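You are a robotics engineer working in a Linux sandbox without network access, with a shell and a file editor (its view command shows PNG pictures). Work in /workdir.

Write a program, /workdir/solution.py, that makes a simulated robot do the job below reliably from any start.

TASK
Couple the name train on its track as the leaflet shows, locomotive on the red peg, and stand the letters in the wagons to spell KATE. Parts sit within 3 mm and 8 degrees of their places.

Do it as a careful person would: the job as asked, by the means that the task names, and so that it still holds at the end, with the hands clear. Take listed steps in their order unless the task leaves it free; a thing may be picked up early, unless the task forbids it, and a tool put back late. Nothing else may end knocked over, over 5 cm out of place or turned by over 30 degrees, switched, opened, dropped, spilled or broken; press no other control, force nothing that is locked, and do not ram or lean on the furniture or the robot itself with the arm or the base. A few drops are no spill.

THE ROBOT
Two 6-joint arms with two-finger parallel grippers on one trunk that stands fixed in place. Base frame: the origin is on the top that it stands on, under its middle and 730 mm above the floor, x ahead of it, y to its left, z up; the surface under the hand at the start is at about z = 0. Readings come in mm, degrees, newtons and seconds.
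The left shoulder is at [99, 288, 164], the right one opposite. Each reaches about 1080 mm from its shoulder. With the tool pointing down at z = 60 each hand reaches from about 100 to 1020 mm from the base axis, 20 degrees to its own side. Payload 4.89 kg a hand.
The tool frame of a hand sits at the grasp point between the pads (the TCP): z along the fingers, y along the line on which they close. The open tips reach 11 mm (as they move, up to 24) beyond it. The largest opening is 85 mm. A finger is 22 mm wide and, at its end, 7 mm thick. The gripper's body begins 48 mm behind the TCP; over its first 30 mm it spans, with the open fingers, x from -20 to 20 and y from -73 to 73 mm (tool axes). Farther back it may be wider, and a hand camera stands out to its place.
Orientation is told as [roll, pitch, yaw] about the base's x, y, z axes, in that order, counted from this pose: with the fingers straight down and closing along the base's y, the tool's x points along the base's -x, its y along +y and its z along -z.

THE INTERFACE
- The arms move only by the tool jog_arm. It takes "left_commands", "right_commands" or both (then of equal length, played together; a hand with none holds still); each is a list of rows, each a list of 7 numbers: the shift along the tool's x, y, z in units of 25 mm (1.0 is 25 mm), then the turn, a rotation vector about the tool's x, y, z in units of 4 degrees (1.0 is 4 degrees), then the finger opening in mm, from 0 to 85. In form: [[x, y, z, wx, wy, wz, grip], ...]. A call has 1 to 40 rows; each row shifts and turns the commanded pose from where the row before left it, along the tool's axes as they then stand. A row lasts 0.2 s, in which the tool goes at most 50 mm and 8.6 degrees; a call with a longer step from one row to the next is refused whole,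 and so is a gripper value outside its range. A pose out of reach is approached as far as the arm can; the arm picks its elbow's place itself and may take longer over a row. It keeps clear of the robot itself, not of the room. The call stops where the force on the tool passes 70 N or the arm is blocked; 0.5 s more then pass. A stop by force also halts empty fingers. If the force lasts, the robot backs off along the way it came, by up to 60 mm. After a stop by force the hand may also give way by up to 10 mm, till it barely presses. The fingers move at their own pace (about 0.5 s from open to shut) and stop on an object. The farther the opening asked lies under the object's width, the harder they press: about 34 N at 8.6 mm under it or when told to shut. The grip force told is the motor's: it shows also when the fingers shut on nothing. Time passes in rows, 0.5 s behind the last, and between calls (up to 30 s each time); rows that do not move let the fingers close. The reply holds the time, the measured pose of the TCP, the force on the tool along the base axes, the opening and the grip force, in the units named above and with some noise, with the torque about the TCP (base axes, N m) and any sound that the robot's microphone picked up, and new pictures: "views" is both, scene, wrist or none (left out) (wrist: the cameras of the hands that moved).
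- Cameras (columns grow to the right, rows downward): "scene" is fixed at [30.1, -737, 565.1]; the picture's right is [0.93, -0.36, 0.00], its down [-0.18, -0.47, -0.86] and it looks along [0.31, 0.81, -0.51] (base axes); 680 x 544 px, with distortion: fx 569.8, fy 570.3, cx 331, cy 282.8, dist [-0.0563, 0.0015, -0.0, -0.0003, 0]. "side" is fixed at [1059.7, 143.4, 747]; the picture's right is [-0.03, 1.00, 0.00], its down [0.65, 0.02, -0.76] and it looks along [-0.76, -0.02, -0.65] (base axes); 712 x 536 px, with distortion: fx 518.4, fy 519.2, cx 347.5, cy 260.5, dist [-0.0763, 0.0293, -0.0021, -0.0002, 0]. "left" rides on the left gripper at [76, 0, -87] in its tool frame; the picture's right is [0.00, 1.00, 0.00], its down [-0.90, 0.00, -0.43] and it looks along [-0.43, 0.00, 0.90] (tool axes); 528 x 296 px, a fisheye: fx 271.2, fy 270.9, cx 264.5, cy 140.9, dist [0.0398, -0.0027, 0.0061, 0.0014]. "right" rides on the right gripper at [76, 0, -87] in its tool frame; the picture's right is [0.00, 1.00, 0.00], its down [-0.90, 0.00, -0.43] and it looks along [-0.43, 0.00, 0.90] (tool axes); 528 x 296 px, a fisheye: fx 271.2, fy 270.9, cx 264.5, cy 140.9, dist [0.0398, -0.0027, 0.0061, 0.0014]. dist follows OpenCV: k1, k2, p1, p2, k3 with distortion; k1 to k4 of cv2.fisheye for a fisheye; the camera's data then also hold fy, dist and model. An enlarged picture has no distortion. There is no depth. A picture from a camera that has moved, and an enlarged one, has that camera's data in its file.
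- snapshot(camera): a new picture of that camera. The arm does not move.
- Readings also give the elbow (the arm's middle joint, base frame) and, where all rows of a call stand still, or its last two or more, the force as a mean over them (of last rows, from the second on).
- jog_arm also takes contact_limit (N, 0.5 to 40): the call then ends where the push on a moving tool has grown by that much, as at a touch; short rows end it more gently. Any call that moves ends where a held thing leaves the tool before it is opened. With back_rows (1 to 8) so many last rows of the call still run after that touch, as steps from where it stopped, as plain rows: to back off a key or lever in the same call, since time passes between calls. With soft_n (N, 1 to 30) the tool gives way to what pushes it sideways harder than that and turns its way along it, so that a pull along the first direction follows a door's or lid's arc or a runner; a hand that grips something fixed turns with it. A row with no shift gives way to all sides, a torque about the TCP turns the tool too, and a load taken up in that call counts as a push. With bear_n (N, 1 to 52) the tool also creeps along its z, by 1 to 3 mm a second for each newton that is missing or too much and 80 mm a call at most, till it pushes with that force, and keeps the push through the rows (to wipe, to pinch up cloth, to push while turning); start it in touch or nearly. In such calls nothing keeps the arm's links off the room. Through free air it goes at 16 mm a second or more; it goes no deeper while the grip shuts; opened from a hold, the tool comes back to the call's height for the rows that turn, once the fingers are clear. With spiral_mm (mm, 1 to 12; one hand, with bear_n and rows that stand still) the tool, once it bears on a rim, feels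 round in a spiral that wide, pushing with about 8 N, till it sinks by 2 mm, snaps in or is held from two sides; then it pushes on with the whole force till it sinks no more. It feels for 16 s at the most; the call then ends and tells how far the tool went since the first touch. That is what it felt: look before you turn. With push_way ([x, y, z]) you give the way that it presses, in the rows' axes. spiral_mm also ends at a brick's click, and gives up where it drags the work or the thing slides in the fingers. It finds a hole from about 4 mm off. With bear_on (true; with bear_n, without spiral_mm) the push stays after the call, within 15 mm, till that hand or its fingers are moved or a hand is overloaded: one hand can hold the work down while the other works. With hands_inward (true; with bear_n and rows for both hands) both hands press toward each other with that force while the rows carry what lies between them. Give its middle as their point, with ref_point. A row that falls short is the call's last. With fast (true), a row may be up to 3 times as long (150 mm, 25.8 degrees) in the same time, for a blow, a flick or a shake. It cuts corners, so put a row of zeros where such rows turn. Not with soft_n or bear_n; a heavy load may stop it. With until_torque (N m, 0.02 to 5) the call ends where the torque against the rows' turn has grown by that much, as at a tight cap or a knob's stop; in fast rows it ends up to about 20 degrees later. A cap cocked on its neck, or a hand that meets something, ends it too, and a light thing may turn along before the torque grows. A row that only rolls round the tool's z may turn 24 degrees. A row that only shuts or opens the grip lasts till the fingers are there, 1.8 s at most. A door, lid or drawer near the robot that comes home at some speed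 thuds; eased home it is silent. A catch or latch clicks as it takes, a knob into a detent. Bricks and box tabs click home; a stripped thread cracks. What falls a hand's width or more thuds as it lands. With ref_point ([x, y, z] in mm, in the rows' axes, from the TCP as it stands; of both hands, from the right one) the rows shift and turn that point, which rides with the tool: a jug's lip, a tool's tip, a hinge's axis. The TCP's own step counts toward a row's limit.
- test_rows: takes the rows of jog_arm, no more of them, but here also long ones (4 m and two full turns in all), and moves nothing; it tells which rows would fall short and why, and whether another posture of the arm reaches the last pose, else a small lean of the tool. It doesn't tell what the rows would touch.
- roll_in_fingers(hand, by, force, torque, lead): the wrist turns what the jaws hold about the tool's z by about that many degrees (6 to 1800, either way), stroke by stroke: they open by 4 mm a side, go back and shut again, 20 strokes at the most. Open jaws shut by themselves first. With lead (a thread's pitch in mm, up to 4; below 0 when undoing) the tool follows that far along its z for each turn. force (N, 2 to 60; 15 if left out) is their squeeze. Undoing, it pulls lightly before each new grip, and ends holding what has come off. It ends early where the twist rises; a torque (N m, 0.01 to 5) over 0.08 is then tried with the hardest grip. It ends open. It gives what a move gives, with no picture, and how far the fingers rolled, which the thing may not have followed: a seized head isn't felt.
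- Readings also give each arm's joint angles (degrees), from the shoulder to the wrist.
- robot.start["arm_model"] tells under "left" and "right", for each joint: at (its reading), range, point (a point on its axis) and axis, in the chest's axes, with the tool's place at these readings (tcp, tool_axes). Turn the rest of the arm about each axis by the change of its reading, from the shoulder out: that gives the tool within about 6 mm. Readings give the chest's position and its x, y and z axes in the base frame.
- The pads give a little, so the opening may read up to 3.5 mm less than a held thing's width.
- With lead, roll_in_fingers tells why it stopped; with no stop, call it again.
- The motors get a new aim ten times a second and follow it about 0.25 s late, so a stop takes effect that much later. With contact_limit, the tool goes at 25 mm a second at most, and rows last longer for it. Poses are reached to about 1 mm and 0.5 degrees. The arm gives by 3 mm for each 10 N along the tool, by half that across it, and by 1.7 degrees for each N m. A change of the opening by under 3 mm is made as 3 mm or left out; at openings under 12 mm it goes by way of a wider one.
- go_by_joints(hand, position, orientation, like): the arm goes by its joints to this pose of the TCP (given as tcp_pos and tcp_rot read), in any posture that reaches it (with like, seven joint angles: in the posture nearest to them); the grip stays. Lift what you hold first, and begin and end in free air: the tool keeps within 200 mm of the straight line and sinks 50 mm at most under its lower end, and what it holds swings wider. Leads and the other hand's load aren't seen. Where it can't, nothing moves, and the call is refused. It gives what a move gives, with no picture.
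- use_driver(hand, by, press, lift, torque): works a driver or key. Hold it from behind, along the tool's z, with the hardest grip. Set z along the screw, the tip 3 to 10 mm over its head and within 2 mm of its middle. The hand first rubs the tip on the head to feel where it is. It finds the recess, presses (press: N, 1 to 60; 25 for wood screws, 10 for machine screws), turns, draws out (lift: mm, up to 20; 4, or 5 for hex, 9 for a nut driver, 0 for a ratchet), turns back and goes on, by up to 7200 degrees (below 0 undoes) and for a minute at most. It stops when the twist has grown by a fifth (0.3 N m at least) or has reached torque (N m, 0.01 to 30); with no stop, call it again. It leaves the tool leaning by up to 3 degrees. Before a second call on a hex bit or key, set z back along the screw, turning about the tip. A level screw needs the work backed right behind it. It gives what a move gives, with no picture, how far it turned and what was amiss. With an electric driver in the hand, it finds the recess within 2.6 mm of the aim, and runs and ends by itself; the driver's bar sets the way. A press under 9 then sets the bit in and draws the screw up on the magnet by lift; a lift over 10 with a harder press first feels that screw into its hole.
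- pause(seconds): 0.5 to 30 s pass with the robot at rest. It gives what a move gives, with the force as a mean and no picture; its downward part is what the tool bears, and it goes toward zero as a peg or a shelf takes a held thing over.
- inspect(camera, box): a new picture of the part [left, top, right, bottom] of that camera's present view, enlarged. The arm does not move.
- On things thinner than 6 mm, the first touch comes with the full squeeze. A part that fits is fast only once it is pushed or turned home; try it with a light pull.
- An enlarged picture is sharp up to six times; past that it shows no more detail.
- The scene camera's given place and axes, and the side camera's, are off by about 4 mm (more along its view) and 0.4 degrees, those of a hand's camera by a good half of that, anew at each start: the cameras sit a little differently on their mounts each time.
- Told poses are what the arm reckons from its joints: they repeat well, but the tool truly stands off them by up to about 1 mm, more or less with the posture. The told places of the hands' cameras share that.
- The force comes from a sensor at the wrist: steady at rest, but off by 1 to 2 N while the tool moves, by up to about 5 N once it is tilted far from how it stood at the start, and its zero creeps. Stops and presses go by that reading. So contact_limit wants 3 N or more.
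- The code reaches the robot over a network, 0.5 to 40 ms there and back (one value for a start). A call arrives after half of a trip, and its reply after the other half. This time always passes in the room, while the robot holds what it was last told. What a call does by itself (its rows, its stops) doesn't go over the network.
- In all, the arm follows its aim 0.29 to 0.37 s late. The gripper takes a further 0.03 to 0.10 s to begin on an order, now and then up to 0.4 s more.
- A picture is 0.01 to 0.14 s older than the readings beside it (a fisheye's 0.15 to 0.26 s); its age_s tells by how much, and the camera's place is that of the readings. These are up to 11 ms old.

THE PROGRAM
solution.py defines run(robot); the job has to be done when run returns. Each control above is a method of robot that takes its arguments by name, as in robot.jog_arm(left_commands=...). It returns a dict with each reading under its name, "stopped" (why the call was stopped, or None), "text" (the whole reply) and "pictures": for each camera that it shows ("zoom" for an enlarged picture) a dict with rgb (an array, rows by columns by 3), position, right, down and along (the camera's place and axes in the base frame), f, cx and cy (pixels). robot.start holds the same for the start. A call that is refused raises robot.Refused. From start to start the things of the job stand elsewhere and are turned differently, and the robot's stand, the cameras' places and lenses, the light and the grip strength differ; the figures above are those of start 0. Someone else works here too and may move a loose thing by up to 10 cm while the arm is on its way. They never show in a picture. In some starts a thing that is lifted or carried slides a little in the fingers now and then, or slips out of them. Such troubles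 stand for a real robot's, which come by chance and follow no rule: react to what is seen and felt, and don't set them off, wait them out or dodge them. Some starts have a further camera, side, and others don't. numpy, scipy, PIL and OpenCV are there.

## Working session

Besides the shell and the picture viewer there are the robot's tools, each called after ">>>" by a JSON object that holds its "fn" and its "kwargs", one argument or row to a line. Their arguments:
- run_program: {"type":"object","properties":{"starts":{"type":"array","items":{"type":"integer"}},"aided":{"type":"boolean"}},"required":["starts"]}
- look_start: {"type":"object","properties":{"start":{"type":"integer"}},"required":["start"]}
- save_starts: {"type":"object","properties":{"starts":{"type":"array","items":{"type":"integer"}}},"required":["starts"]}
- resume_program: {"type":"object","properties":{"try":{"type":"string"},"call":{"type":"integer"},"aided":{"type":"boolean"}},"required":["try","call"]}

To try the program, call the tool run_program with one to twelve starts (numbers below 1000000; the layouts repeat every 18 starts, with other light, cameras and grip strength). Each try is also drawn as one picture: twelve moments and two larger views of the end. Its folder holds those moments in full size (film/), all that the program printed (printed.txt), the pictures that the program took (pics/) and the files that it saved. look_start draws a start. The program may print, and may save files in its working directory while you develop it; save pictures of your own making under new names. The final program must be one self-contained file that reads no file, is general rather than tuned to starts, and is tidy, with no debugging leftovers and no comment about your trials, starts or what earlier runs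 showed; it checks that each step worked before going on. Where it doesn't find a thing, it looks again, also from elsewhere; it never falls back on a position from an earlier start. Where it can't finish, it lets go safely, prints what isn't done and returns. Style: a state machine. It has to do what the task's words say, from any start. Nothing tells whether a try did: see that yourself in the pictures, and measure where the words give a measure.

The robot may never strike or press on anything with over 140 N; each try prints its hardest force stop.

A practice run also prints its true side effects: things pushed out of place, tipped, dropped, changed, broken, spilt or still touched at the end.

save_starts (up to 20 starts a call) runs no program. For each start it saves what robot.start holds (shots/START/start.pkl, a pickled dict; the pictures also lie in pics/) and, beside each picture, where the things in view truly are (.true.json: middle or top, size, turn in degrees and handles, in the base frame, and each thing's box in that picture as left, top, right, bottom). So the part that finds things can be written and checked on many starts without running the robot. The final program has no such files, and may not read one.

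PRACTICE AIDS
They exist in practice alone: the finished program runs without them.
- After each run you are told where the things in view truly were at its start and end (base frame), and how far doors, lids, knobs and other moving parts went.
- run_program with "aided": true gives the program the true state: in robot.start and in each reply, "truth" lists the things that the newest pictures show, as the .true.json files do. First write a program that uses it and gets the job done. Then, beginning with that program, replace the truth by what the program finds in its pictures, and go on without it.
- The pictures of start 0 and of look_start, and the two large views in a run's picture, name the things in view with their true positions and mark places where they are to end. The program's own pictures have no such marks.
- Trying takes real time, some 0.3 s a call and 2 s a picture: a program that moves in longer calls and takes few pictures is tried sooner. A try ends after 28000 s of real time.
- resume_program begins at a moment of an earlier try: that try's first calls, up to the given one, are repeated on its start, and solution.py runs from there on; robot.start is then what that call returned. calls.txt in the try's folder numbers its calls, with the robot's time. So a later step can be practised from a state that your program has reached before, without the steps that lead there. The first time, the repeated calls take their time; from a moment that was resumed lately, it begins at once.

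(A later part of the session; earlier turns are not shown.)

```bash
cd /workdir && cat src/c_vision.py src/b_parts.py
```

```text
# ------------------------------------------------------------------------------------ vision
# A spread is the covariance of a twist about a thing's landmark: mm along, then degrees about, the base axes.

SLANTS = 12
GOOD_ENOUGH, PLAIN = 0.36, 0.42


def spread_of(slack, axes=np.eye(3)):
    """The spread of a pose that may be off by so much along and about these axes."""
    both = np.kron(np.eye(2), axes)
    return both @ np.diag(np.square(slack, dtype=float)) @ both.T


LOOSE = spread_of([20, 20, 8, 15, 15, 20])
LEVEL = spread_of([20, 20, 2, 0.3, 0.3, 10])
ARM_ERROR = spread_of([0.4, 0.4, 0.4, 0.1, 0.1, 0.1])


def ramp(values, low, high):
    return np.clip((values - low) / (high - low), 0, 1)


def blur(image, sigma):
    return cv2.GaussianBlur(image, (0, 0), sigma, borderType=cv2.BORDER_REPLICATE)


def firmness(normals, lengths):
    """How much edge there is, with edges of a rare direction counting for more."""
    return np.sqrt(abs(np.linalg.det(normals.T * lengths @ normals + 0.03 * lengths.sum() * np.eye(2))))


@functools.cache
def resting_poses(kind):
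    """Poses about the landmark, turned all round: on each of its rests, and a loose part also any other way up."""
    shape = SHAPES[kind]
    attitudes = [swing(up, Z) for up in shape.rests]
    for tilt, way in itertools.product(range(0, 180, 4), range(0, 360, 5)) if kind != 'track' else ():
        attitude = turn(Y, tilt) @ turn(Z, way)
        if (np.array(attitudes)[:, 2] @ attitude[2]).max() < np.cos(np.radians(17)):
            attitudes.append(attitude)
    turns = [turn(Z, yaw) for yaw in range(0, 360, 2 if kind == 'track' else 12)]
    return np.array([pose(-yaw @ attitude @ shape.landmark, yaw @ attitude) for attitude in attitudes for yaw in turns])


class View:
    """One picture, with the pose of its camera and the things that may hide others in it."""

    def __init__(self, picture, camera, blockers=()):
        self.camera, self.eye, self.blockers = camera, camera[:3, 3], list(blockers)
        self.focus, self.centre = picture['f'], np.array([picture['cx'], picture['cy']])
        self.image = blur(picture['rgb'].astype(np.float32), 0.8)
        self.size = np.array(self.image.shape[1::-1])
        self.brightness = blur(self.image.mean(2), 8) + 30
        self.paints = self.paint_maps()
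        self.glare = ramp(np.median(self.image, axis=2), 225, 250)

    def paint_maps(self):
        """For each paint, how much each pixel looks like it, with the light's own colour taken out."""
        pixels = self.image[::4, ::4].reshape(-1, 3) + 1
        paleness = pixels.min(1) / pixels.max(1)
        greys = pixels[paleness >= np.percentile(paleness, 65)]
        balanced = blur(self.image, 0.8) / np.median(greys / greys.mean(1, keepdims=True), axis=0)
        hue, saturation, value = cv2.split(cv2.cvtColor(balanced, cv2.COLOR_RGB2HSV))
        around = cv2.blur(value, (121, 121)) + 1
        maps = [ramp(saturation, 0.4, 0.25) * ramp(value / around, 0.5, 1.1),
                ramp(saturation, 0.6, 0.4) * ramp(value / np.maximum(around, value.mean()), 0.85, 0.55)]
        for middle, spread, least in COLOURS.values():
            maps.append(ramp(np.abs((hue - middle + 180) % 360 - 180), 1.3 * spread, 0.7 * spread)
                        * ramp(saturation, least - 0.07, least + 0.04) * ramp(value, 10, 25))
        return np.array(maps, np.float32)

    def project(self, points):
        local = apply(inverse(self.camera), points)
        return self.focus * local[..., :2] / np.maximum(local[..., 2:], 1) + self.centre

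    def point_at(self, pixel, height):
        ray = self.camera[:3, :3] @ np.r_[(pixel - self.centre) / self.focus, 1]
        return self.eye + ray * (height - self.eye[2]) / min(ray[2], -0.05)

    def scale_at(self, point):
        """Pixels to the mm."""
        return self.focus / max((point - self.eye) @ self.camera[:3, 2], 1)

    def shows(self, points, but=None):
        pixels = self.project(points)
        shown = ((pixels > 3) & (pixels < self.size - 4)).all(1)
        for blocker in self.blockers:
            if blocker is not but and shown.any():
                shown[shown] = ~blocker.hides(points[shown], self.eye)
        return shown

    def sample(self, image, pixels):
        return cv2.remap(image, pixels.astype(np.float32), None, cv2.INTER_LINEAR, borderMode=cv2.BORDER_REPLICATE)

    def spots(self, kind, height):
        """Places at this height where the picture has the colours of such a thing, the likeliest first."""
        shape = SHAPES[kind]
        scale = self.scale_at(self.point_at(self.size / 2, height))
        if kind == 'wagon':
            grey = self.image.min(2)
            relief = ramp(np.abs(blur(grey, scale) - blur(grey, 3 * scale)) / self.brightness, 0.02, 0.12)
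            evidence, least = blur(relief * self.paints[:2].max(0), 11 * scale), 0.15
        else:
            paint = {'locomotive': 'blue', 'track': 'red', **LETTER_PAINTS}[kind]
            evidence, least = blur(self.paints[PAINTS.index(paint)], min(0.22 * shape.radius, 9) * scale), 0.12
        window = np.ones((int(30 * scale) | 1,) * 2, np.uint8)
        peaks = np.argwhere((evidence > least) & (evidence == cv2.dilate(evidence, window)))
        peaks = sorted(peaks, key=lambda peak: -evidence[tuple(peak)])[:10]
        return [point for point in (self.point_at(peak[::-1], height) for peak in peaks) if self.shows(point[None])[0]]

    def layers(self, corner, pitch, count):
        """A square cut from the picture: where it has edges of each slant, then each paint."""
        grid = corner + pitch * np.stack(np.meshgrid(np.arange(count), np.arange(count)), axis=-1)
        patch = self.sample(blur(self.image, 0.4 * pitch), grid) / self.sample(self.brightness, grid)[..., None]
        down, right = np.gradient(patch, axis=(0, 1))
        xx, yy, xy = (right * right).sum(2), (down * down).sum(2), (right * down).sum(2)
        strength, slant = ramp(np.sqrt(xx + yy), 0.02, 0.14) ** 0.7, np.arctan2(2 * xy, xx - yy)
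        edges = [strength * ramp(np.cos(slant - 2 * np.pi * i / SLANTS), 0.3, 0.9) for i in range(SLANTS)]
        edges = [blur(cv2.dilate(layer.astype(np.float32), np.ones((2, 2))), 0.8) for layer in edges]
        layers = np.array(edges + [self.sample(paint, grid) for paint in self.paints])
        layers[:, ((grid < 0) | (grid > self.size - 1)).any(2)] = 0.3
        return (255 * layers).astype(np.uint8)

    def match(self, shape, poses, radius, count):
        """The few poses whose sketch suits the picture best when slid over the table by up to radius."""
        rotations, origins = np.asarray(poses)[:, :3, :3], np.asarray(poses)[:, :3, 3]
        places = rotations @ shape.landmark + origins
        scale = self.scale_at(places.mean(0))
        pitch = max(1.0, scale * shape.extent / 32)
        slide = int(radius * scale / pitch) + 1
        half = int((1.4 * shape.extent + np.ptp(places, axis=0).max() / 2) * scale / pitch) + slide
        corner = self.project(places.mean(0)) - half * pitch
        windows = sliding_window_view(self.layers(corner, pitch, 2 * half + 1), (2 * slide + 1,) * 2, axis=(1, 2))

        directions = unit(np.einsum('nij,ni->nj', rotations, self.eye - places))
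        edges, skin = map(np.array, zip(*(shape.sketch_from(tuple(key)) for key in np.round(4 * directions))))
        points = np.hstack([shape.edges[edges], shape.skin[skin], shape.edges[edges] + shape.tangents[edges]])
        pixels, ahead = np.split(self.project(points @ rotations.swapaxes(1, 2) + origins[:, None]), [-edges.shape[1]], axis=1)
        along = ahead - pixels[:, :edges.shape[1]]
        slants = np.round(np.arctan2(along[..., 0], -along[..., 1]) * SLANTS / np.pi).astype(int) % SLANTS
        layers = np.hstack([slants, SLANTS + shape.paints[skin]])
        cells = np.clip(np.round((pixels - corner) / pitch).astype(int) - slide, 0, windows.shape[1] - 1)
        scores = np.array([windows[layer, cell[:, 1], cell[:, 0]].sum(0, dtype=np.uint16).ravel() for layer, cell in zip(layers, cells)])
        centred = pixels - pixels.mean(1, keepdims=True)
        areas = np.linalg.det(centred.swapaxes(1, 2) @ centred)

        chosen = []
        for i in np.argsort(-(scores.max(1) * areas ** 0.05)):
            slid = (np.array(divmod(scores[i].argmax(), 2 * slide + 1)[::-1]) - slide) * pitch
            p = shifted(poses[i], self.point_at(self.project(places[i]) + slid, places[i, 2]) - places[i])
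            if not any(within(p, other, shape.extent / 8, 700 / shape.radius) for other in chosen):
                chosen.append(p)
            if len(chosen) == count:
                break
        return chosen

    def edge_offsets(self, pixels, normals, reach):
        """How far along each normal the nearest good edge lies, and how plain it is."""
        steps = np.arange(-reach - 2, reach + 3)
        lines = pixels[:, None] + steps[:, None] * normals[:, None]
        aside = normals[:, None, ::-1] * (1, -1)
        first, second = self.sample(self.image, lines + aside), self.sample(self.image, lines - aside)
        across = np.linalg.norm((first + second)[:, 2:] - (first + second)[:, :-2], axis=2) / 2
        along = np.linalg.norm(first - second, axis=2)[:, 2:-2]
        before, here, after = across[:, :-2], across[:, 1:-1], across[:, 2:]
        plain = ramp(here / self.sample(self.brightness, pixels[:, None]), 0.025, 0.12) * ramp(along / (here + 1e-3), 0.6, 0.3)
        plain *= (here >= before) & (here > after)
        best = np.arange(len(pixels)), (plain * np.exp(-(steps[2:-2] / reach) ** 2)).argmax(1)
        bend = np.minimum(before[best] - 2 * here[best] + after[best], -1e-3)
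        return steps[2:-2][best[1]] + np.clip(0.5 * (before[best] - after[best]) / bend, -1, 1), plain[best]

    def edge_terms(self, thing, edges):
        """Of edge points: their pixels and normals, how a twist moves them, and the length they stand for."""
        points = apply(thing.pose, thing.shape.edges[edges])
        pixels = self.project(points)
        along = self.project(points + thing.shape.tangents[edges] @ thing.pose[:3, :3].T) - pixels
        normals = unit(along[:, ::-1] * (1, -1))
        local = apply(inverse(self.camera), points)
        slopes = np.column_stack([normals, -(normals * local[:, :2]).sum(1) / local[:, 2]]) * self.focus / local[:, 2:]
        slopes = slopes @ self.camera[:3, :3].T
        lengths = thing.shape.weights[edges] * np.linalg.norm(along, axis=1) * local[:, 2] / self.focus
        return pixels, normals, np.hstack([slopes, np.radians(np.cross(points - thing.landmark, slopes))]), lengths

    def draw_on(self, thing, edges, reaches, start, spread):
        """Moves the thing so that these edges meet those of the picture; tells what share of them do."""
        stiffness = inverse(spread)
        for reach in reaches:
            pixels, normals, slopes, lengths = self.edge_terms(thing, edges)
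            offsets, plain = self.edge_offsets(pixels, normals, reach)
            weights = lengths * plain / (1 + (3 * offsets / reach) ** 2) / reach ** 2
            # Blur makes a thing seem a little larger or smaller, so that is given a term of its own.
            slopes = np.column_stack([slopes, slopes[:, :3] @ (thing.landmark - self.eye)])
            information = slopes.T @ (weights[:, None] * slopes) + block_diag(stiffness, 0.006 ** -2)
            pull = slopes.T @ (weights * offsets) - np.append(stiffness @ offset_of(thing.pose, start, thing.landmark), 0)
            thing.pose = nudged(thing.pose, np.linalg.solve(information, pull)[:6], thing.landmark)
        thing.spread = inverse(information)[:6, :6]
        return firmness(normals, lengths * plain * np.exp(-(offsets / 1.3) ** 2)) / (firmness(normals, lengths) + 0.1)

    def widest_reach(self, thing):
        return int(np.clip(0.1 * min(thing.shape.extent, 120) * self.scale_at(thing.landmark), 5, 16))

    def fit(self, known, spread, start=None):
        """The thing as this picture shows it, given that it lies within the spread of the start pose."""
        start = known.pose if start is None else start
        thing = Thing(known.kind, start)
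        widest = min(self.widest_reach(thing), 3 + int(2.5 * np.sqrt(spread.diagonal()[:3].max()) * self.scale_at(thing.landmark)))
        for reaches in ((widest, widest, widest * 2 // 3 + 1, widest // 2 + 2), (4, 3, 3, 3)):
            edges = thing.shape.edges_from(apply(inverse(thing.pose), self.eye))
            shown = self.shows(apply(thing.pose, thing.shape.edges[edges]), but=known)
            if shown.sum() < 25:
                return thing
            met = self.draw_on(thing, edges[shown], reaches, start, spread)
        thing.shown = shown.mean()
        thing.merit = met * self.likeness(thing, known)
        return thing

    def likeness(self, thing, known):
        """How well the picture has the thing's paints (or glare) on it, and not its colour around it."""
        shape = thing.shape
        skin = shape.sketch_from(tuple(np.round(4 * unit((self.eye - thing.landmark) @ thing.pose[:3, :3]))))[1]
        points = apply(thing.pose, shape.skin[skin])
        shown = self.shows(points, but=known)
        if not shown.any():
            return 1.0
        columns, rows = self.project(points[shown]).round().astype(int).T
        painted = np.maximum(self.paints[shape.paints[skin][shown], rows, columns], 0.7 * self.glare[rows, columns]).mean()
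        if thing.kind not in LETTER_PAINTS:
            return ramp(painted, 0.1, 0.6)
        covered = np.zeros(self.size[::-1], np.uint8)
        for solid in shape.solids:
            outline = self.project(apply(thing.pose, solid.hulls[0].points)).round().astype(np.int32)
            cv2.fillConvexPoly(covered, cv2.convexHull(outline), 1)
        outside = cv2.distanceTransform(1 - covered, cv2.DIST_L2, 3)
        colour = self.paints[shape.paints[0]]
        spilt = colour[(outside > 2) & (outside < 12 * self.scale_at(thing.middle))].sum()
        return ramp(painted, 0.1, 0.7) * (1 - spilt / (spilt + painted * covered.sum() + 1)) ** 2

    def find(self, known, poses, radius, spread, count=8):
        """The thing as best fitted near any of these poses."""
        trials = []
        for start in self.match(known.shape, poses, radius, count):
            thing = Thing(known.kind, start)
            edges = thing.shape.sketch_from(tuple(np.round(4 * unit((self.eye - thing.landmark) @ start[:3, :3]))))[0]
            widest = self.widest_reach(thing)
            trials.append((self.draw_on(thing, edges, (widest, widest // 2 + 2, 4, 3), start, spread / 2), thing.pose))
        trials.sort(key=lambda trial: -trial[0])
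        fits = [self.fit(known, spread, p) for met, p in trials[:4] if met >= 0.7 * trials[0][0]]
        return max(fits, key=lambda thing: thing.merit * min(1, thing.shown + 0.3))

    def discover(self, kind):
        """All things of this kind that show."""
        spread, radius, least = (LEVEL, 12, 0.15) if kind == 'track' else (LOOSE, 22, 0.6)
        spots = self.spots(kind, SHAPES[kind].landmark[2] + (0 if kind == 'track' else BOARD_HEIGHT / 2))
        things = [self.find(Thing(kind, None), pose(spot) @ resting_poses(kind), radius, spread) for spot in spots]
        for thing in things:
            thing.merit *= min(1, thing.shown + 0.7 - least)
        return [thing for thing in things if thing.merit > GOOD_ENOUGH and thing.shown > least]

    def clutter(self, spots, radius):
        """For each of these spots on the table that shows, how strong the edges are round it."""
        steps = np.arange(-radius, radius + 1, 1.5)
        square = box(steps, steps, (BOARD_HEIGHT / 2,)).reshape(len(steps), -1, 3)
        grey, strengths = np.log(self.image.mean(2) + 10), {}
        for spot in spots:
            points = square + (*spot, 0)
            if self.shows(points[::12, ::12].reshape(-1, 3)).all():
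                patch = blur(self.sample(grey, self.project(points)), 1.0)
                strengths[spot] = np.percentile(np.hypot(*np.gradient(patch)), 99)
        return strengths


# ------------------------------------------------------------------------------------- parts
# A part's x runs toward the tail of the train, as the name reads; z is up from its underside.

WORD = 'KATE'
TWO_FACED = 'AT'
TRACK_PEG = -165.0
GROOVE_FLOOR = 10.6
SLOT_FLOOR = 21.0
HITCH = {'locomotive': 41.0, 'wagon': 31.0}
BOARD_HEIGHT = 12.0
LETTER_PAINTS = {'K': 'red', 'A': 'yellow', 'T': 'green', 'E': 'purple', 'L': 'teal', 'N': 'pink'}


def peg(paint, x, base):
    return Solid(paint, lathe(2, (x, 0, base), [(0, 3), (8.9, 3), (10.4, 1.5)]))


def running_gear(paint, hitch, axles):
    """The ring in front, the tongue with its peg behind, and the wheels."""
    solids = [Solid(paint, lathe(2, (-hitch, 0, 0), [(12.6, 6.9), (16.6, 6.9)]),
                    lathe(2, (-hitch, 0, 0), [(12.59, 3.55), (16.61, 3.55)])),
              Solid(paint, box((5.8 - hitch, 9 - hitch), (-4, 4), (12.6, 16.6))),
              Solid(paint, box((hitch - 9, hitch + 5), (-5, 5), (8.4, 11.9))), peg(paint, hitch, 11.9)]
    for x, side in itertools.product(axles, (-1, 1)):
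        centre = (x, 16.5 * side, 9)
        solids += [Solid('black', lathe(1, centre, [(-2.3, 7), (-1.1, 8.95), (1.1, 8.95), (2.3, 7)], 16)),
                   Solid(paint, lathe(1, centre, [(0, 3.15), (2.55 * side, 3.15)], 12))]
    return solids


def wagon_shape():
    body = Solid('white', box((-23, 23), (-13, 13), (8.4, 30)), box((-15.43, 15.43), (-4.35, 4.35), (SLOT_FLOOR, 30.01)))
    return Shape([body] + running_gear('white', HITCH['wagon'], (-14, 14)), 1.2, [Z, Y - 0.42 * Z, -Y - 0.42 * Z, -Z])


def locomotive_shape():
    return Shape([Solid('blue', box((-33, 33), (-13, 13), (8.4, 19.2))),
                  Solid('blue', box((7.3, 31.9), (-12.8, 12.8), (18, 55))),
                  Solid('blue', lathe(0, (0, 0, 30), [(-32.3, 9), (-29.3, 11.6), (8, 11.6)], 24)),
                  Solid('black', box((5.1, 32.9), (-13.9, 13.9), (54.7, 57))),
                  Solid('black', lathe(2, (-21.2, 0, 0), [(38, 3.95), (56.1, 6.1)])),
                  Solid('white', box((12.9, 26.3), (-13.1, 13.1), (38, 49.4)))]
                 + running_gear('blue', HITCH['locomotive'], (-22, 0, 22)), 1.5, [Z, Y - 0.1 * Z, -Y - 0.1 * Z, -Z])


def letter_shape(letter):
    """A foot that fits a slot, and strokes given by their left and right ends below and above."""
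    strokes = {'K': [(9, -17, -9, 51, -17, -9), (9, 7, 17, 32, -8.5, 1.5), (26, -16.3, -6.3, 51, 7, 17)],
               'A': [(9, -17, -8.5, 51, -4, 4), (9, 8.5, 17, 51, -4, 4), (17.3, -8, 8, 24.4, -8, 8)],
               'T': [(8, -4.5, 4.5, 50, -4.5, 4.5), (43, -17, 17, 51, -17, 17)],
               'E': [(9, -15, -7, 51, -15, -7), (9, -15, 15, 17, -15, 15), (26, -15, 10, 34, -15, 10),
                     (43, -15, 15, 51, -15, 15)],
               'L': [(9, -15, -7, 51, -15, -7), (9, -15, 15, 17, -15, 15)],
               'N': [(9, -17, -9, 51, -17, -9), (9, 9, 17, 51, 9, 17), (9, 8, 17, 51, -17, -8)]}[letter]
    pieces = [np.vstack([box((-15, 15), (-4, 4), (1, 9)), box((-14, 14), (-3, 3), (0,))])]
    pieces += [np.vstack([box(s[1:3], (-4, 4), s[:1]), box(s[4:], (-4, 4), s[3:4])]) for s in strokes]
    taper = 0.31 * Z * (letter == 'A')
    return Shape([Solid(LETTER_PAINTS[letter], piece) for piece in pieces], 0.9, [Z, Y, -Y, X - taper, -X - taper, -Z])


def track_shape():
    grooves = [box((-158, 174), (13.4 * side, 19.7 * side), (GROOVE_FLOOR, 13.61)) for side in (-1, 1)]
    return Shape([Solid('wood', box((-180, 180), (-35, 35), (1.5, 13.6)), *grooves),
                  Solid('red', box((-175.9, -160.1), (-7.9, 7.9), (12, 22.6))), peg('red', TRACK_PEG, 22.6)],
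                 1.8, [Z], landmark=(TRACK_PEG, 0, 22.6), extent=110)


def leaflet_shape():
    """The sheet with the stand behind it, as one wedge on its front edge."""
    return Shape([Solid('white', np.vstack([box((-210, 210), (0, 193), (0,)), box((-210, 210), (153,), (264,))]))], 10, [Z])


SHAPES = {'wagon': wagon_shape(), 'locomotive': locomotive_shape(), 'track': track_shape(), 'leaflet': leaflet_shape(),
          **{letter: letter_shape(letter) for letter in LETTER_PAINTS}}


class Thing:
    """Something on the table as last seen: how well it matched, what share of it showed, its pose's spread."""

    def __init__(self, kind, where, shape=None):
        self.kind, self.pose, self.shape = kind, where, shape or SHAPES[kind]
        self.merit, self.shown, self.spread = 0.0, 0.0, None

    @property
    def middle(self):
        return apply(self.pose, self.shape.middle)

    @property
    def landmark(self):
        return apply(self.pose, self.shape.landmark)

    @property
    def corners(self):
        return apply(self.pose, self.shape.corners)

    @property
    def tilt(self):
        return angle_between(self.pose[:3, 2], Z)

    @property
    def sides(self):
        """The bearings from which one of its long sides shows well."""
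        return np.degrees(np.arctan2(self.pose[1, 1], self.pose[0, 1])) + np.array([-40, -20, 20, 40, 140, 160, 200, 220])

    @property
    def balls(self):
        """Small balls along its edges."""
        return np.insert(apply(self.pose, self.shape.edges[::25]), 3, 2.0, axis=1)

    def half_turned(self):
        """Its pose with the two ends exchanged."""
        return self.pose @ pose(rotation=turn(Z, 180))

    def hides(self, points, eye):
        back = inverse(self.pose)
        return self.shape.hides(apply(back, points), apply(back, eye))

    def room_to(self, balls):
        """The least distance from these balls, up to 40 mm."""
        near = balls[np.linalg.norm(balls[:, :3] - self.middle, axis=1) < self.shape.radius + balls[:, 3] + 40]
        if not len(near):
            return 40.0
        return min(40.0, (self.shape.distance(apply(inverse(self.pose), near[:, :3])) - near[:, 3]).min())
```

```bash
cd /workdir && cat src/a_geometry.py dev/trace.py; cat dev/t.sh dev/m.sh dev/rep.py dev/r.sh
```

```text
"""Builds the name train: the locomotive on the red peg, four wagons behind it, then K, A, T and E.

Every part is found by fitting a model of its edges and colours to pictures of the hand cameras.
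A state machine takes one part after the other from where it lies to its place, and looks at the
result of each step before it goes on. Lengths are in mm; a pose is a 4 x 4 matrix.
"""
import contextlib
import functools
import itertools
from collections import Counter
from dataclasses import dataclass

import cv2
import numpy as np
from numpy.lib.stride_tricks import sliding_window_view
from numpy.linalg import inv as inverse
from scipy.linalg import block_diag
from scipy.optimize import least_squares
from scipy.spatial import ConvexHull
from scipy.spatial.distance import cdist
from scipy.spatial.transform import Rotation

X, Y, Z = np.eye(3)

# Of each colour: its hue, how far the hue may be off, and its least saturation.
COLOURS = {'red': (2, 14, 0.55), 'wood': (37, 12, 0.3), 'yellow': (50, 14, 0.52), 'green': (124, 26, 0.28),
           'teal': (182, 18, 0.4), 'blue': (219, 16, 0.45), 'purple': (270, 22, 0.28), 'pink': (343, 17, 0.22)}
PAINTS = ['white', 'black', *COLOURS]


# ---------------------------------------------------------------------------------- geometry

def unit(v):
    v = np.asarray(v, float)
    return v / np.maximum(np.linalg.norm(v, axis=-1, keepdims=True), 1e-9)


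def turn(axis, degrees):
    return cv2.Rodrigues(unit(axis) * np.radians(degrees))[0]


def swing(a, b):
    """The least rotation that takes direction a to direction b."""
    axis = np.cross(a, b)
    return turn(axis if np.linalg.norm(axis) > 1e-6 else X, angle_between(a, b))


def angle_between(a, b):
    return np.degrees(np.arccos(np.clip(unit(a) @ unit(b), -1, 1)))


def pose(position=(0, 0, 0), rotation=np.eye(3)):
    result = np.eye(4)
    result[:3, :3], result[:3, 3] = rotation, position
    return result


def apply(p, points):
    return np.asarray(points, float) @ p[:3, :3].T + p[:3, 3]


def shifted(p, shift):
    return pose(p[:3, 3] + shift, p[:3, :3])


def from_twist(twist):
    """The pose given by a shift in mm and a rotation vector in degrees."""
    return pose(twist[:3], cv2.Rodrigues(np.radians(twist[3:]))[0])


def to_twist(p):
    return np.concatenate([p[:3, 3], Rotation.from_matrix(p[:3, :3]).as_rotvec(degrees=True)])


def gap(a, b):
    """How far two poses are apart, in mm and in degrees."""
    cosine = ((a[:3, :3] * b[:3, :3]).sum() - 1) / 2
    return np.linalg.norm(a[:3, 3] - b[:3, 3]), np.degrees(np.arccos(min(max(cosine, -1), 1)))


def within(a, b, distance, angle):
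    return np.all(np.less_equal(gap(a, b), (distance, angle)))


def nudged(p, twist, pivot):
    """The pose shifted along the base axes and turned about the pivot."""
    return pose(pivot) @ from_twist(twist) @ pose(-pivot) @ p


def offset_of(p, origin, pivot):
    """The twist by which nudged takes origin to p."""
    return to_twist(pose(-pivot) @ p @ inverse(origin) @ pose(pivot))


def box(xs, ys, zs):
    return np.array(list(itertools.product(xs, ys, zs)), float)


def lathe(axis, centre, profile, sides=20):
    """Corners of a round body about axis 0, 1 or 2; the profile lists (height, radius)."""
    angles = np.arange(sides) * 2 * np.pi / sides
    points = [(r * np.cos(a), r * np.sin(a), h) for h, r in profile for a in angles]
    return np.roll(points, axis - 2, axis=1) + centre


def beads(a, b, radius, count):
    """A row of balls (x, y, z, radius) from a to b."""
    balls = np.full((count, 4), float(radius))
    balls[:, :3] = a + np.outer(np.arange(count) / (count - 1), np.subtract(b, a))
    return balls


class Solid:
    """A convex body of one paint, less any convex hollows."""

    def __init__(self, paint, corners, *hollows):
        self.paint = paint
        self.hulls = [ConvexHull(points) for points in (corners, *hollows)]
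        self.planes = [np.unique(hull.equations.round(6), axis=0) for hull in self.hulls]
        self.middle = (corners.min(0) + corners.max(0)) / 2
        self.radius = np.linalg.norm(corners - self.middle, axis=1).max()

    def distance(self, points):
        """About how far points are outside the body, rather too little; below zero inside."""
        body, *hollows = [points @ p[:, :3].T + p[:, 3] for p in self.planes]
        most, slant = body.max(1, keepdims=True), (self.planes[0][body.argmax(1), :3] @ self.planes[0][:, :3].T)
        beyond = ((body - slant * most) / np.sqrt(np.maximum(1 - slant ** 2, 1e-3))).max(1)
        outside = np.where(most[:, 0] > 0, np.hypot(most[:, 0], beyond.clip(0)), most[:, 0])
        return np.max([outside] + [-hollow.max(1) for hollow in hollows], axis=0)

    def blocks(self, points, eye):
        """Whether the lines from these points to the eye pass through the body."""
        def span(planes, grown):
            slope = (eye - points) @ planes[:, :3].T
            slope[np.abs(slope) < 1e-9] = 1e-9
            reach = (grown - points @ planes[:, :3].T - planes[:, 3]) / slope
            return np.where(slope < 0, reach, 0).max(1).clip(0), np.where(slope > 0, reach, 1).min(1).clip(max=1)

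        enter, leave = span(self.planes[0], -0.08)
        blocked = leave > enter
        for planes in self.planes[1:]:
            hollow_enter, hollow_leave = span(planes, 0.08)
            blocked &= (hollow_enter > enter) | (hollow_leave < leave)
        return blocked


class Body:
    """Several solids that stand in the way of hands and of sight."""

    def __init__(self, solids):
        self.solids = solids
        self.corners = np.vstack([s.hulls[0].points for s in solids])
        self.middle = (self.corners.min(0) + self.corners.max(0)) / 2
        self.radius = np.linalg.norm(self.corners - self.middle, axis=1).max()

    def distance(self, points):
        return np.min([s.distance(points) for s in self.solids], axis=0)

    def hides(self, points, eye):
        def passing(part):
            offsets = part.middle - points
            return (offsets ** 2).sum(1) - (offsets * rays).sum(1) ** 2 < part.radius ** 2

        rays = unit(eye - points)
        hidden = np.zeros(len(points), bool)
        for solid in self.solids if passing(self).any() else ():
            near = passing(solid) & ~hidden
            if near.any():
                hidden[near] = solid.blocks(points[near], eye)
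        return hidden


class Shape(Body):
    """A body with points along its edges and on its skin, by which it is known in a picture.

    It is searched for by what lies within extent of its landmark; rests lists the directions that
    can point up when it lies at rest.
    """

    def __init__(self, solids, spacing, rests, landmark=None, extent=None):
        super().__init__(solids)
        self.rests = unit(rests)
        self.landmark = self.middle if landmark is None else np.array(landmark, float)
        self.extent = extent or self.radius
        self.sample_edges(spacing)
        self.sample_skin(2 * spacing)
        self.sketches = {}

    def sample_edges(self, spacing):
        rows = []
        for hull in (hull for solid in self.solids for hull in solid.hulls):
            normals = hull.equations[:, :3]
            for face, neighbours in enumerate(hull.neighbors):
                for corner, other in enumerate(neighbours):
                    if other > face and normals[face] @ normals[other] < 0.9999:
                        a, b = hull.points[np.delete(hull.simplices[face], corner)]
                        count = max(1, round(np.linalg.norm(b - a) / spacing))
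                        weight = np.linalg.norm(b - a) / count / spacing
                        rows += [np.r_[a + (b - a) * (i + 0.5) / count, unit(b - a), normals[face], normals[other], weight]
                                 for i in range(count)]
        rows = np.array(rows)
        points, tangents, first, second = np.split(rows[:, :12], 4, axis=1)
        sharp = (first * second).sum(1) < 0.7
        across = np.cross(tangents, first)
        filled = np.mean([self.distance(points + 0.2 * (np.cos(a) * first + np.sin(a) * across)) < 0
                          for a in (np.arange(24) + 0.5) * np.pi / 12], axis=0)
        real = (filled > 0.05) & (filled < 0.95) & np.where(sharp, np.abs(filled - 0.5) > 0.07, filled < 0.6)
        self.edges, self.tangents, self.weights = points[real], tangents[real], rows[real, 12]
        self.faces, self.sharp = (first[real], second[real]), sharp[real]

    def sample_skin(self, spacing):
        random = np.random.default_rng(0)
        rows, paints = [], []
        for solid in self.solids:
            hull = solid.hulls[0]
            triangles = hull.points[hull.simplices]
            areas = np.linalg.norm(np.cross(*(triangles[:, 1:] - triangles[:, :1]).swapaxes(0, 1)), axis=1)
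            faces = random.choice(len(areas), int(hull.area / spacing ** 2) + 1, p=areas / areas.sum())
            shares = random.dirichlet(np.ones(3), len(faces))
            rows.append(np.c_[np.einsum('ij,ijk->ik', shares, triangles[faces]), hull.equations[faces, :3]])
            paints += [PAINTS.index(solid.paint)] * len(faces)
        rows = np.vstack(rows)
        outside = np.abs(self.distance(rows[:, :3])) < 0.01
        self.skin, self.normals, self.paints = rows[outside, :3], rows[outside, 3:], np.array(paints)[outside]

    def edges_from(self, eye):
        """Indices of the edge points that show from this place."""
        facing = [((eye - self.edges) * normals).sum(1) > 0 for normals in self.faces]
        edges = np.flatnonzero(self.sharp | (facing[0] != facing[1]))
        return edges[~self.hides(self.edges[edges], eye)]

    def sketch_from(self, direction):
        """Indices of a few evenly spread edge and skin points that show from this direction, a tuple."""
        def pick(indices, points, weights, count):
            total = np.cumsum(weights * (np.linalg.norm(points - self.landmark, axis=1) <= self.extent))
            return indices[np.searchsorted(total, np.linspace(0.005, 0.995, count) * total[-1])]

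        if direction not in self.sketches:
            ray = unit(np.add(direction, 0.02))
            eye = self.landmark + 8 * self.extent * ray
            edges, skin = self.edges_from(eye), np.flatnonzero(self.normals @ ray > 0)
            skin = skin[~self.hides(self.skin[skin], eye)]
            breadths = self.weights[edges] * np.linalg.norm(np.cross(self.tangents[edges], ray), axis=1)
            self.sketches[direction] = (pick(edges, self.edges[edges], breadths, 110),
                                        pick(skin, self.skin[skin], self.normals[skin] @ ray, 50))
        return self.sketches[direction]


# ---- dev tracing
import time as _time, pickle as _pickle, sys as _sys
DEV_SECONDS, DEV_EXTRA = 1500, 18
DEV_LETGO = (0.25, 0.5, 4)  # chance per carry of a vehicle, of a letter, and most times: practice of the recovery
np.set_printoptions(suppress=True, linewidth=200)
_T = dict(n=0, t=0.0, view=None, items=[], log=open('trace.txt', 'w'), truth=None, t0=_time.time())
def _log(*a):
    print(f"[{_T['t']:.0f}]", *a, file=_T['log'], flush=True)
def _desc(t):
    R = t.pose[:3, :3]
    return f"{t.kind} {t.middle.round(1)} yaw {np.degrees(np.arctan2(R[1,0],R[0,0])):.1f} tilt {t.tilt:.1f}"
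def _flush():
    v = _T['view']
    if v is None: return
    im = cv2.resize(v._rgb, None, fx=1.5, fy=1.5, interpolation=cv2.INTER_CUBIC)
    for kind, p, known, text in _T['items']:
        t = Thing(kind, p)
        P = apply(p, t.shape.edges[t.shape.edges_from(apply(inverse(p), v.eye))])
        keep = v.blockers; v.blockers = [Thing(b.kind, q, b.shape) for b, q in v._blockers if b is not known] + v._screens
        for u in v.project(P[v.shows(P)]):
            cv2.circle(im, tuple(((u + .5) * 24 - 8).astype(int)), 12, (255, 0, 255), -1, cv2.LINE_AA, 4)
        v.blockers = keep
        cv2.putText(im, text, tuple((v.project(t.landmark) * 1.5).clip(30, 700).astype(int)), 0, 0.7, (255, 255, 0), 2)
    cv2.imwrite(f"v{v._n:03d}.jpg", im[:, :, ::-1], [cv2.IMWRITE_JPEG_QUALITY, 85])
    _T['view'], _T['items'] = None, []
def _wrap(cls, name, after):
    f = getattr(cls, name)
    def g(self, *a, **k):
        r = f(self, *a, **k); after(self, r, *a, **k); return r
    g.__name__ = name; setattr(cls, name, g)
def _view_init(self, r, picture, camera, blockers=()):
    _flush(); _T['n'] += 1; self._n = _T['n']; self._rgb = picture['rgb']; _T['view'] = self
    self._screens = [b for b in blockers if isinstance(b, Screen)]; blockers = [b for b in blockers if not isinstance(b, Screen)]; self._blockers = [(b, b.pose.copy()) for b in blockers]
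    _pickle.dump(dict(png=cv2.imencode('.png', picture['rgb'])[1], f=picture['f'], cx=picture['cx'], cy=picture['cy'], camera=camera, width=_T.get('width'),
                      blockers=[(b.kind, b.pose) for b in blockers], state=_T.get('state'), part=_T['job'].part and (_T['job'].part.kind, _T['job'].part.pose), hold=_T['job'].plan and inverse(_T['job'].plan.grasp.tool), tool=_T.get('tool'), step=_T['job'].step), open(f"v{self._n:03d}.pkl", 'wb'))
    _log('  view', self._n)
_wrap(View, '__init__', _view_init)
_depth = [0]
def _traced(name):
    f = getattr(View, name)
    def g(self, known, *a, **k):
        _depth[0] += 1
        try: r = f(self, known, *a, **k)
        finally: _depth[0] -= 1
        if not _depth[0]:
            if known.pose is not None:
                ref = a[1] if name == 'fit' and len(a) > 1 else known.pose
                _log(f'    {name} {known.kind} s{r.merit:.2f} sh{r.shown:.2f} d', to_twist(inverse(ref) @ r.pose).round(2))
                _T['items'] = [i for i in _T['items'] if i[2] is not known]
            elif r.merit > 0.3: _log(f'    seen {_desc(r)} s{r.merit:.2f} sh{r.shown:.2f}')
            if known.pose is not None or r.merit > 0.3: _T['items'].append((known.kind, r.pose, known, f'{r.merit:.2f}'))
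        return r
    setattr(View, name, g)
_traced('fit'); _traced('find')
_wrap(Hand, 'feel_to', lambda s, r, goal, *a, **k: _log(f'  feel {s.side} to {goal[:3,3].round(1)} off {(s.tool-goal)[:3,3].round(1)} F {_T["F"][s.side]}'))
_wrap(Hand, 'grip', lambda s, r, o: _log(f'  grip {o:.0f} -> {s.width} F {_T["F"][s.side]}'))
_wrap(Hand, 'reaches', lambda s, r, p: r or _log('  unreachable', s.side, p[-1][:3, 3].round(), _T['text'][:110]))
_wrap(Workplace, 'travel', lambda s, r, h, g, *a, **k: _log(f'  travel {h.side} {g[:3,3].round()} tilt {angle_between(g[:3,2],-Z):.0f} {r}'))
_cal = Hand.calibrate
def _calibrate(self, track, looks):
    m = self.mount; r = _cal(self, track, looks); _log('  mount', self.side, len(looks), to_twist(inverse(m) @ self.mount).round(2), self.offset.round(1), _desc(Thing('track', r))); return r
Hand.calibrate = _calibrate
_hv = Hand.view
def _hand_view(self, *a, **k):
    _T['width'] = self.width; _T['tool'] = self.tool; return _hv(self, *a, **k)
Hand.view = _hand_view
_wrap(Train, 'is_home', lambda s, r, step, part: gap(s.goal(step), part.pose)[0] > 30 or _log('  home?', r, part.kind, to_twist(inverse(s.goal(step)) @ part.pose).round(2)))
def _so(s, r, trouble): print(f"[{_T['t']:.0f}] over step {s.step}: {trouble}"); _log('  OVER', trouble)
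_wrap(Job, 'start_over', _so)
def _state(name):
    f = getattr(Job, name)
    def g(self):
        _T['state'] = name; _T['job'] = self
        extra = ''
        if name in ('examine', 'make_plan'): extra = _desc(self.part) + f' up {self.part.pose[2,:3].round(2)}'
        if name == 'pick':
            G = self.plan.grasp; extra = f"{self.plan.hand.side} w{G.width} o{G.opening} cost {G.cost:.1f} z {G.tool[:3,2].round(2)} x {G.tool[:3,0].round(2)} stop {None if self.plan.stop is None else self.plan.stop[:3,3].round()}"
        if name in ('recover', 'search', 'find_track', 'set_down') or name == 'begin' and self.troubles: extra = self.troubles.get(self.step, ''); print(f"[{_T['t']:.0f}] {name} step {self.step}: {extra}")
        _log(name.upper(), f'step {self.step} call {_T.get("calls")}', extra)
        if name == 'choose' and (_T['t'] > DEV_SECONDS or sum(self.tries.values()) - 1 - len(self.train.parts) > DEV_EXTRA): print('dev abort'); return None
        return f(self)
    g.__name__ = name; setattr(Job, name, g)
for _n in ('begin find_leaflet survey calibrate choose search examine make_plan pick put_in_place set_down let_go accept recover look_round inspect resume finish find_track').split():
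    if hasattr(Job, _n): _state(_n)
def _let_go(robot, k):
    job = _T['job']
    if 'rng' not in _T: _T['rng'] = np.random.default_rng(int(robot.start['pictures']['scene']['rgb'].sum())); _T['lets'] = 0
    if _T.get('state') != 'put_in_place' or 'contact_limit' in k or not job.place.loads or _T.get('carry') is job.plan: return None
    key = job.plan.hand.side + '_commands'
    if key not in k or len(k[key]) < 8: return None
    _T['carry'] = job.plan
    if _T['lets'] >= DEV_LETGO[2] or _T['rng'].random() >= DEV_LETGO[job.part.kind in WORD]: return None
    _T['lets'] += 1
    rows = [list(r) for r in k[key][:min(30, _T['rng'].integers(3, len(k[key]) - 1))]]
    if job.part.kind in WORD and _T['rng'].random() < 0.6:
        rows += [[0, 0, 0, 2.0, 0, 0, 0.0] for _ in range(3)] + [[0] * 7 for _ in range(4)]
    for r in rows[-2:]: r[6] = min(job.plan.grasp.width + 25, 85)
    robot.jog_arm(**{key: rows})
    r = dict(robot.jog_arm(**{key: [[0] * 7]})); r['stopped'] = 'practice: let go'
    print(f"[{_T['t']:.0f}] practice let go of {job.part.kind} at", r[job.plan.hand.side + '_tcp_pos'])
    return r
class _Robot:
    def __init__(self, robot): self._r = robot; self.start = robot.start; self.Refused = robot.Refused
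    def __getattr__(self, name):
        def call(**k):
            _T['calls'] = _T.get('calls', 0) + 1
            r = _let_go(self._r, k) if name == 'jog_arm' else None
            r = r or getattr(self._r, name)(**k)
            _T['t'] = r.get('time_s', _T['t']); _T['text'] = r['text']
            if 'left_ft_force' in r: _T['F'] = {s: r[s + '_ft_force'] for s in ('left', 'right')}
            if r['stopped']: _log('  STOPPED', r['stopped'][:150])
            snd = [f'{a}: {b}' for a, b in r.items() if 'sound' in a or 'heard' in a or 'microphone' in a]
            if snd: _log('  SOUND', snd)
            return r
        return call
_run = run
def run(robot):
    try:
        _run(_Robot(robot))
    finally:
        _flush(); j = _T['job']
#!/bin/sh
# t.sh run t0 t1 [exclude-regex]
awk -v a=$2 -v b=$3 '{t=substr($1,2)+0} t>=a && t<=b' /workdir/runs/$1/trace.txt | grep -v "${4:-seen }" | cut -c1-${W:-135}
#!/bin/sh
# m.sh run cols size n n n -> dev/a.png
r=$1; c=$2; z=$3; shift 3
python3 - "$r" "$c" "$z" "$@" <<'PY'
import sys, cv2, numpy as np
r,c,z=sys.argv[1],int(sys.argv[2]),int(sys.argv[3]); ims=[]
for n in sys.argv[4:]:
    rr=r
    if ':' in n: s,n=n.split(':'); rr=r.split('_')[0]+'_start'+s
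    im=cv2.resize(cv2.imread(f'/workdir/runs/{rr}/v{int(n):03d}.jpg'),(z,z),interpolation=cv2.INTER_AREA); cv2.putText(im,n,(5,20),0,0.7,(0,255,0),2); ims.append(im)
while len(ims)%c: ims.append(ims[0]*0)
cv2.imwrite('/workdir/dev/a.png',np.vstack([np.hstack(ims[i:i+c]) for i in range(0,len(ims),c)]))
PY
import sys; sys.path.insert(0,'dev')
from common import *
g=load('a_geometry.py','b_parts.py','c_vision.py','d_arm.py','e_cell.py','f_job.py'); globals().update(g)
np.set_printoptions(suppress=True,linewidth=200)
def rec(run,n): return pickle.load(open(f'runs/{run}/v{n:03d}.pkl','rb'))
def view_of(d,blockers=None):
    pic=dict(rgb=cv2.imdecode(d['png'],1),f=d['f'],cx=d['cx'],cy=d['cy'])
    B=[Thing(k,p,hand_body(d['width']) if k=='hand' else None) for k,p in d['blockers']]
    v=View(pic,d['camera'],B if blockers is None else B[:1]+blockers); v.rgb=pic['rgb']; return v
#!/bin/sh
# r.sh script args...
cd /workdir; f=$1; shift
python3 -c "import sys; sys.path.insert(0,'dev'); exec(compile(open('dev/$f').read(),'$f','exec'))" "$@"
```

```bash
cd /workdir && W=170 dev/t.sh 012_start39 830 960 'xxxx' | head -90; dev/m.sh 012_start39 3 520 102 103 104 105 106 107
```

```text
[834]   travel left [125. 150. 650.] tilt 0 True
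[834] PICK step 6 call 460 right w24 o46 cost 8.0 z [ 0. -1.  0.] x [ 0.  0. -1.] stop [219. -15.   4.]
[840]   travel right [426. -71.  83.] tilt 24 True
[840]   view 102
[840]     find A s0.72 sh1.00 d [-1.56 -2.64 -0.19  0.01 -0.2  -0.08]
[840]     fit A s0.71 sh1.00 d [-1.56 -2.82 -0.09  0.15 -0.19 -0.12]
[842]   feel right to [416.2 -71.7  62.4] off [0.3 0.  0.2] F [-0.1, 0.2, 0.4]
[846]   feel right to [402.  -69.8  30.5] off [0.3 0.  0.1] F [0.0, 0.5, 0.3]
[847]   grip 0 -> 24.4 F [-0.1, 0.2, 0.5]
[849]   feel right to [402.  -69.8  44.5] off [ 0.1 -0.2  0.2] F [0.1, 0.3, -0.2]
[849] SET_DOWN step 6 call 467 the arm was stopped on its way
[853]   travel right [248.   6.  62.] tilt 0 True
[853]   view 103
[853]     fit A s0.73 sh0.99 d [ 0.24 -0.71 -0.45  0.09  0.28 -0.04]
[853]     fit A s0.64 sh0.99 d [ 0.24  2.47 -0.23  0.11  0.28 -0.08]
[853]     fit A s0.51 sh0.99 d [ 0.23  5.29  0.05 -0.21  0.28 -0.07]
[853]     find A s0.74 sh1.00 d [ 0.24 -0.54 -0.54  0.13  0.29 -0.03]
[855]   feel right to [248.3   5.5  43.2] off [ 0.7 -0.2  0.3] F [0.1, -0.1, -0.1]
[859]   STOPPED stopped in row 17 (right hand): the force on the tool changed by as much as was asked; the commanded pose now lies on the row's line, as far along as 
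[859]   feel right to [248.3   5.5  23.2] off [0.8 0.1 3.3] F [0.6, -0.1, 0.5]
[860]   grip 34 -> 34.0 F [0.5, 0.0, 0.1]
[864]   feel right to [249.1   5.8  76.5] off [-0.  -0.3 -0.5] F [0.3, 0.4, 0.1]
[864] CHOOSE step 6 call 474 
[864] EXAMINE step 6 call 474 A [240.8   0.    4.3] yaw 126.4 tilt 90.2 up [-0.  1. -0.]
[866]   travel right [188. -34. 173.] tilt 20 True
[868]   grip 85 -> 85.0 F [0.9, 0.3, 0.1]
[868]   view 104
[868]     find A s0.20 sh1.00 d [-0.6   0.25 -0.61 -0.03 -0.04 -0.05]
[868]   OVER the part is no longer where it was
[868] CHOOSE step 6 call 478 
[868] SEARCH step 6 call 478 the part is no longer where it was
[872]   travel right [168. -41. 357.] tilt 6 True
[872]   view 105
[876]   travel right [173. -72. 357.] tilt 6 True
[876]   view 106
[881]   travel right [288.  33. 357.] tilt 6 True
[881]   view 107
[886]   travel right [ 257. -146.  357.] tilt 6 True
[886]   view 108
[892]   travel right [141.  32. 357.] tilt 6 True
[892]   view 109
[898]   travel right [ 141. -178.  357.] tilt 6 True
[898]   view 110
[904]   travel right [444. -84. 357.] tilt 6 True
[904]   view 111
[908]   travel right [ 125. -150.  650.] tilt 0 True
[911]   travel left [129. 210. 358.] tilt 6 True
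[911]   view 112
[916]   travel left [125. 150. 650.] tilt 0 True
[919]   travel right [ 131. -209.  357.] tilt 6 True
[919]   view 113
[919]     find E s0.63 sh1.00 d [ 2.1   5.73 -0.68  4.82 -0.94 -0.92]
[919]     find L s0.70 sh1.00 d [ 2.36  4.21 -0.39  4.74 -0.97 -6.22]
[919]     seen E [ 382.8 -310.    28.3] yaw -85.8 tilt 4.5 s0.63 sh1.00
[919]     seen L [ 230.6 -324.6   29. ] yaw -86.9 tilt 2.4 s0.70 sh1.00
[927]   travel right [ 125. -150.  650.] tilt 0 True
[931]   travel left [359. 210. 358.] tilt 6 True
[931]   view 114
[931]     seen wagon [483.7  90.1  26.4] yaw 96.1 tilt 146.8 s0.33 sh0.96
[936]   travel left [125. 150. 650.] tilt 0 True
[940]   travel right [ 361. -209.  357.] tilt 6 True
[940]   view 115
[940]     find E s0.59 sh1.00 d [-0.81 -2.42 -0.64 -1.06  0.65  1.87]
[940]     seen E [ 379.2 -309.1   29.3] yaw -84.6 tilt 0.6 s0.70 sh1.00
[946]   travel right [ 125. -150.  650.] tilt 0 True
[950]   travel left [244. 315. 358.] tilt 6 True
[950]   view 116
[955]   travel left [125. 150. 650.] tilt 0 True
[959]   travel right [ 246. -314.  357.] tilt 6 True
[959]   view 117
[959]     find N s0.52 sh1.00 d [ 0.87  0.85  0.11  0.54 -0.24 -0.07]
[959]     find T s0.74 sh1.00 d [ 0.96  0.44  0.25  1.12 -0.45  0.06]
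[959]     find L s0.61 sh1.00 d [-1.34 -1.04  0.52  0.58  0.64 -2.63]
[959]     find E s0.66 sh1.00 d [-0.21  1.79  0.39  2.28  0.67 -0.52]
[959]     seen T [ 313.9 -416.3   31.1] yaw -84.4 tilt 1.2 s0.74 sh1.00
[959]     seen E [ 379.1 -309.2   31.4] yaw -85.2 tilt 2.7 s0.66 sh1.00
[959]     seen L [ 228.5 -323.6   34.5] yaw -84.7 tilt 0.8 s0.75 sh1.00
[959]     seen N [ 388.3 -408.9   31. ] yaw -84.6 tilt 1.1 s0.51 sh1.00
```

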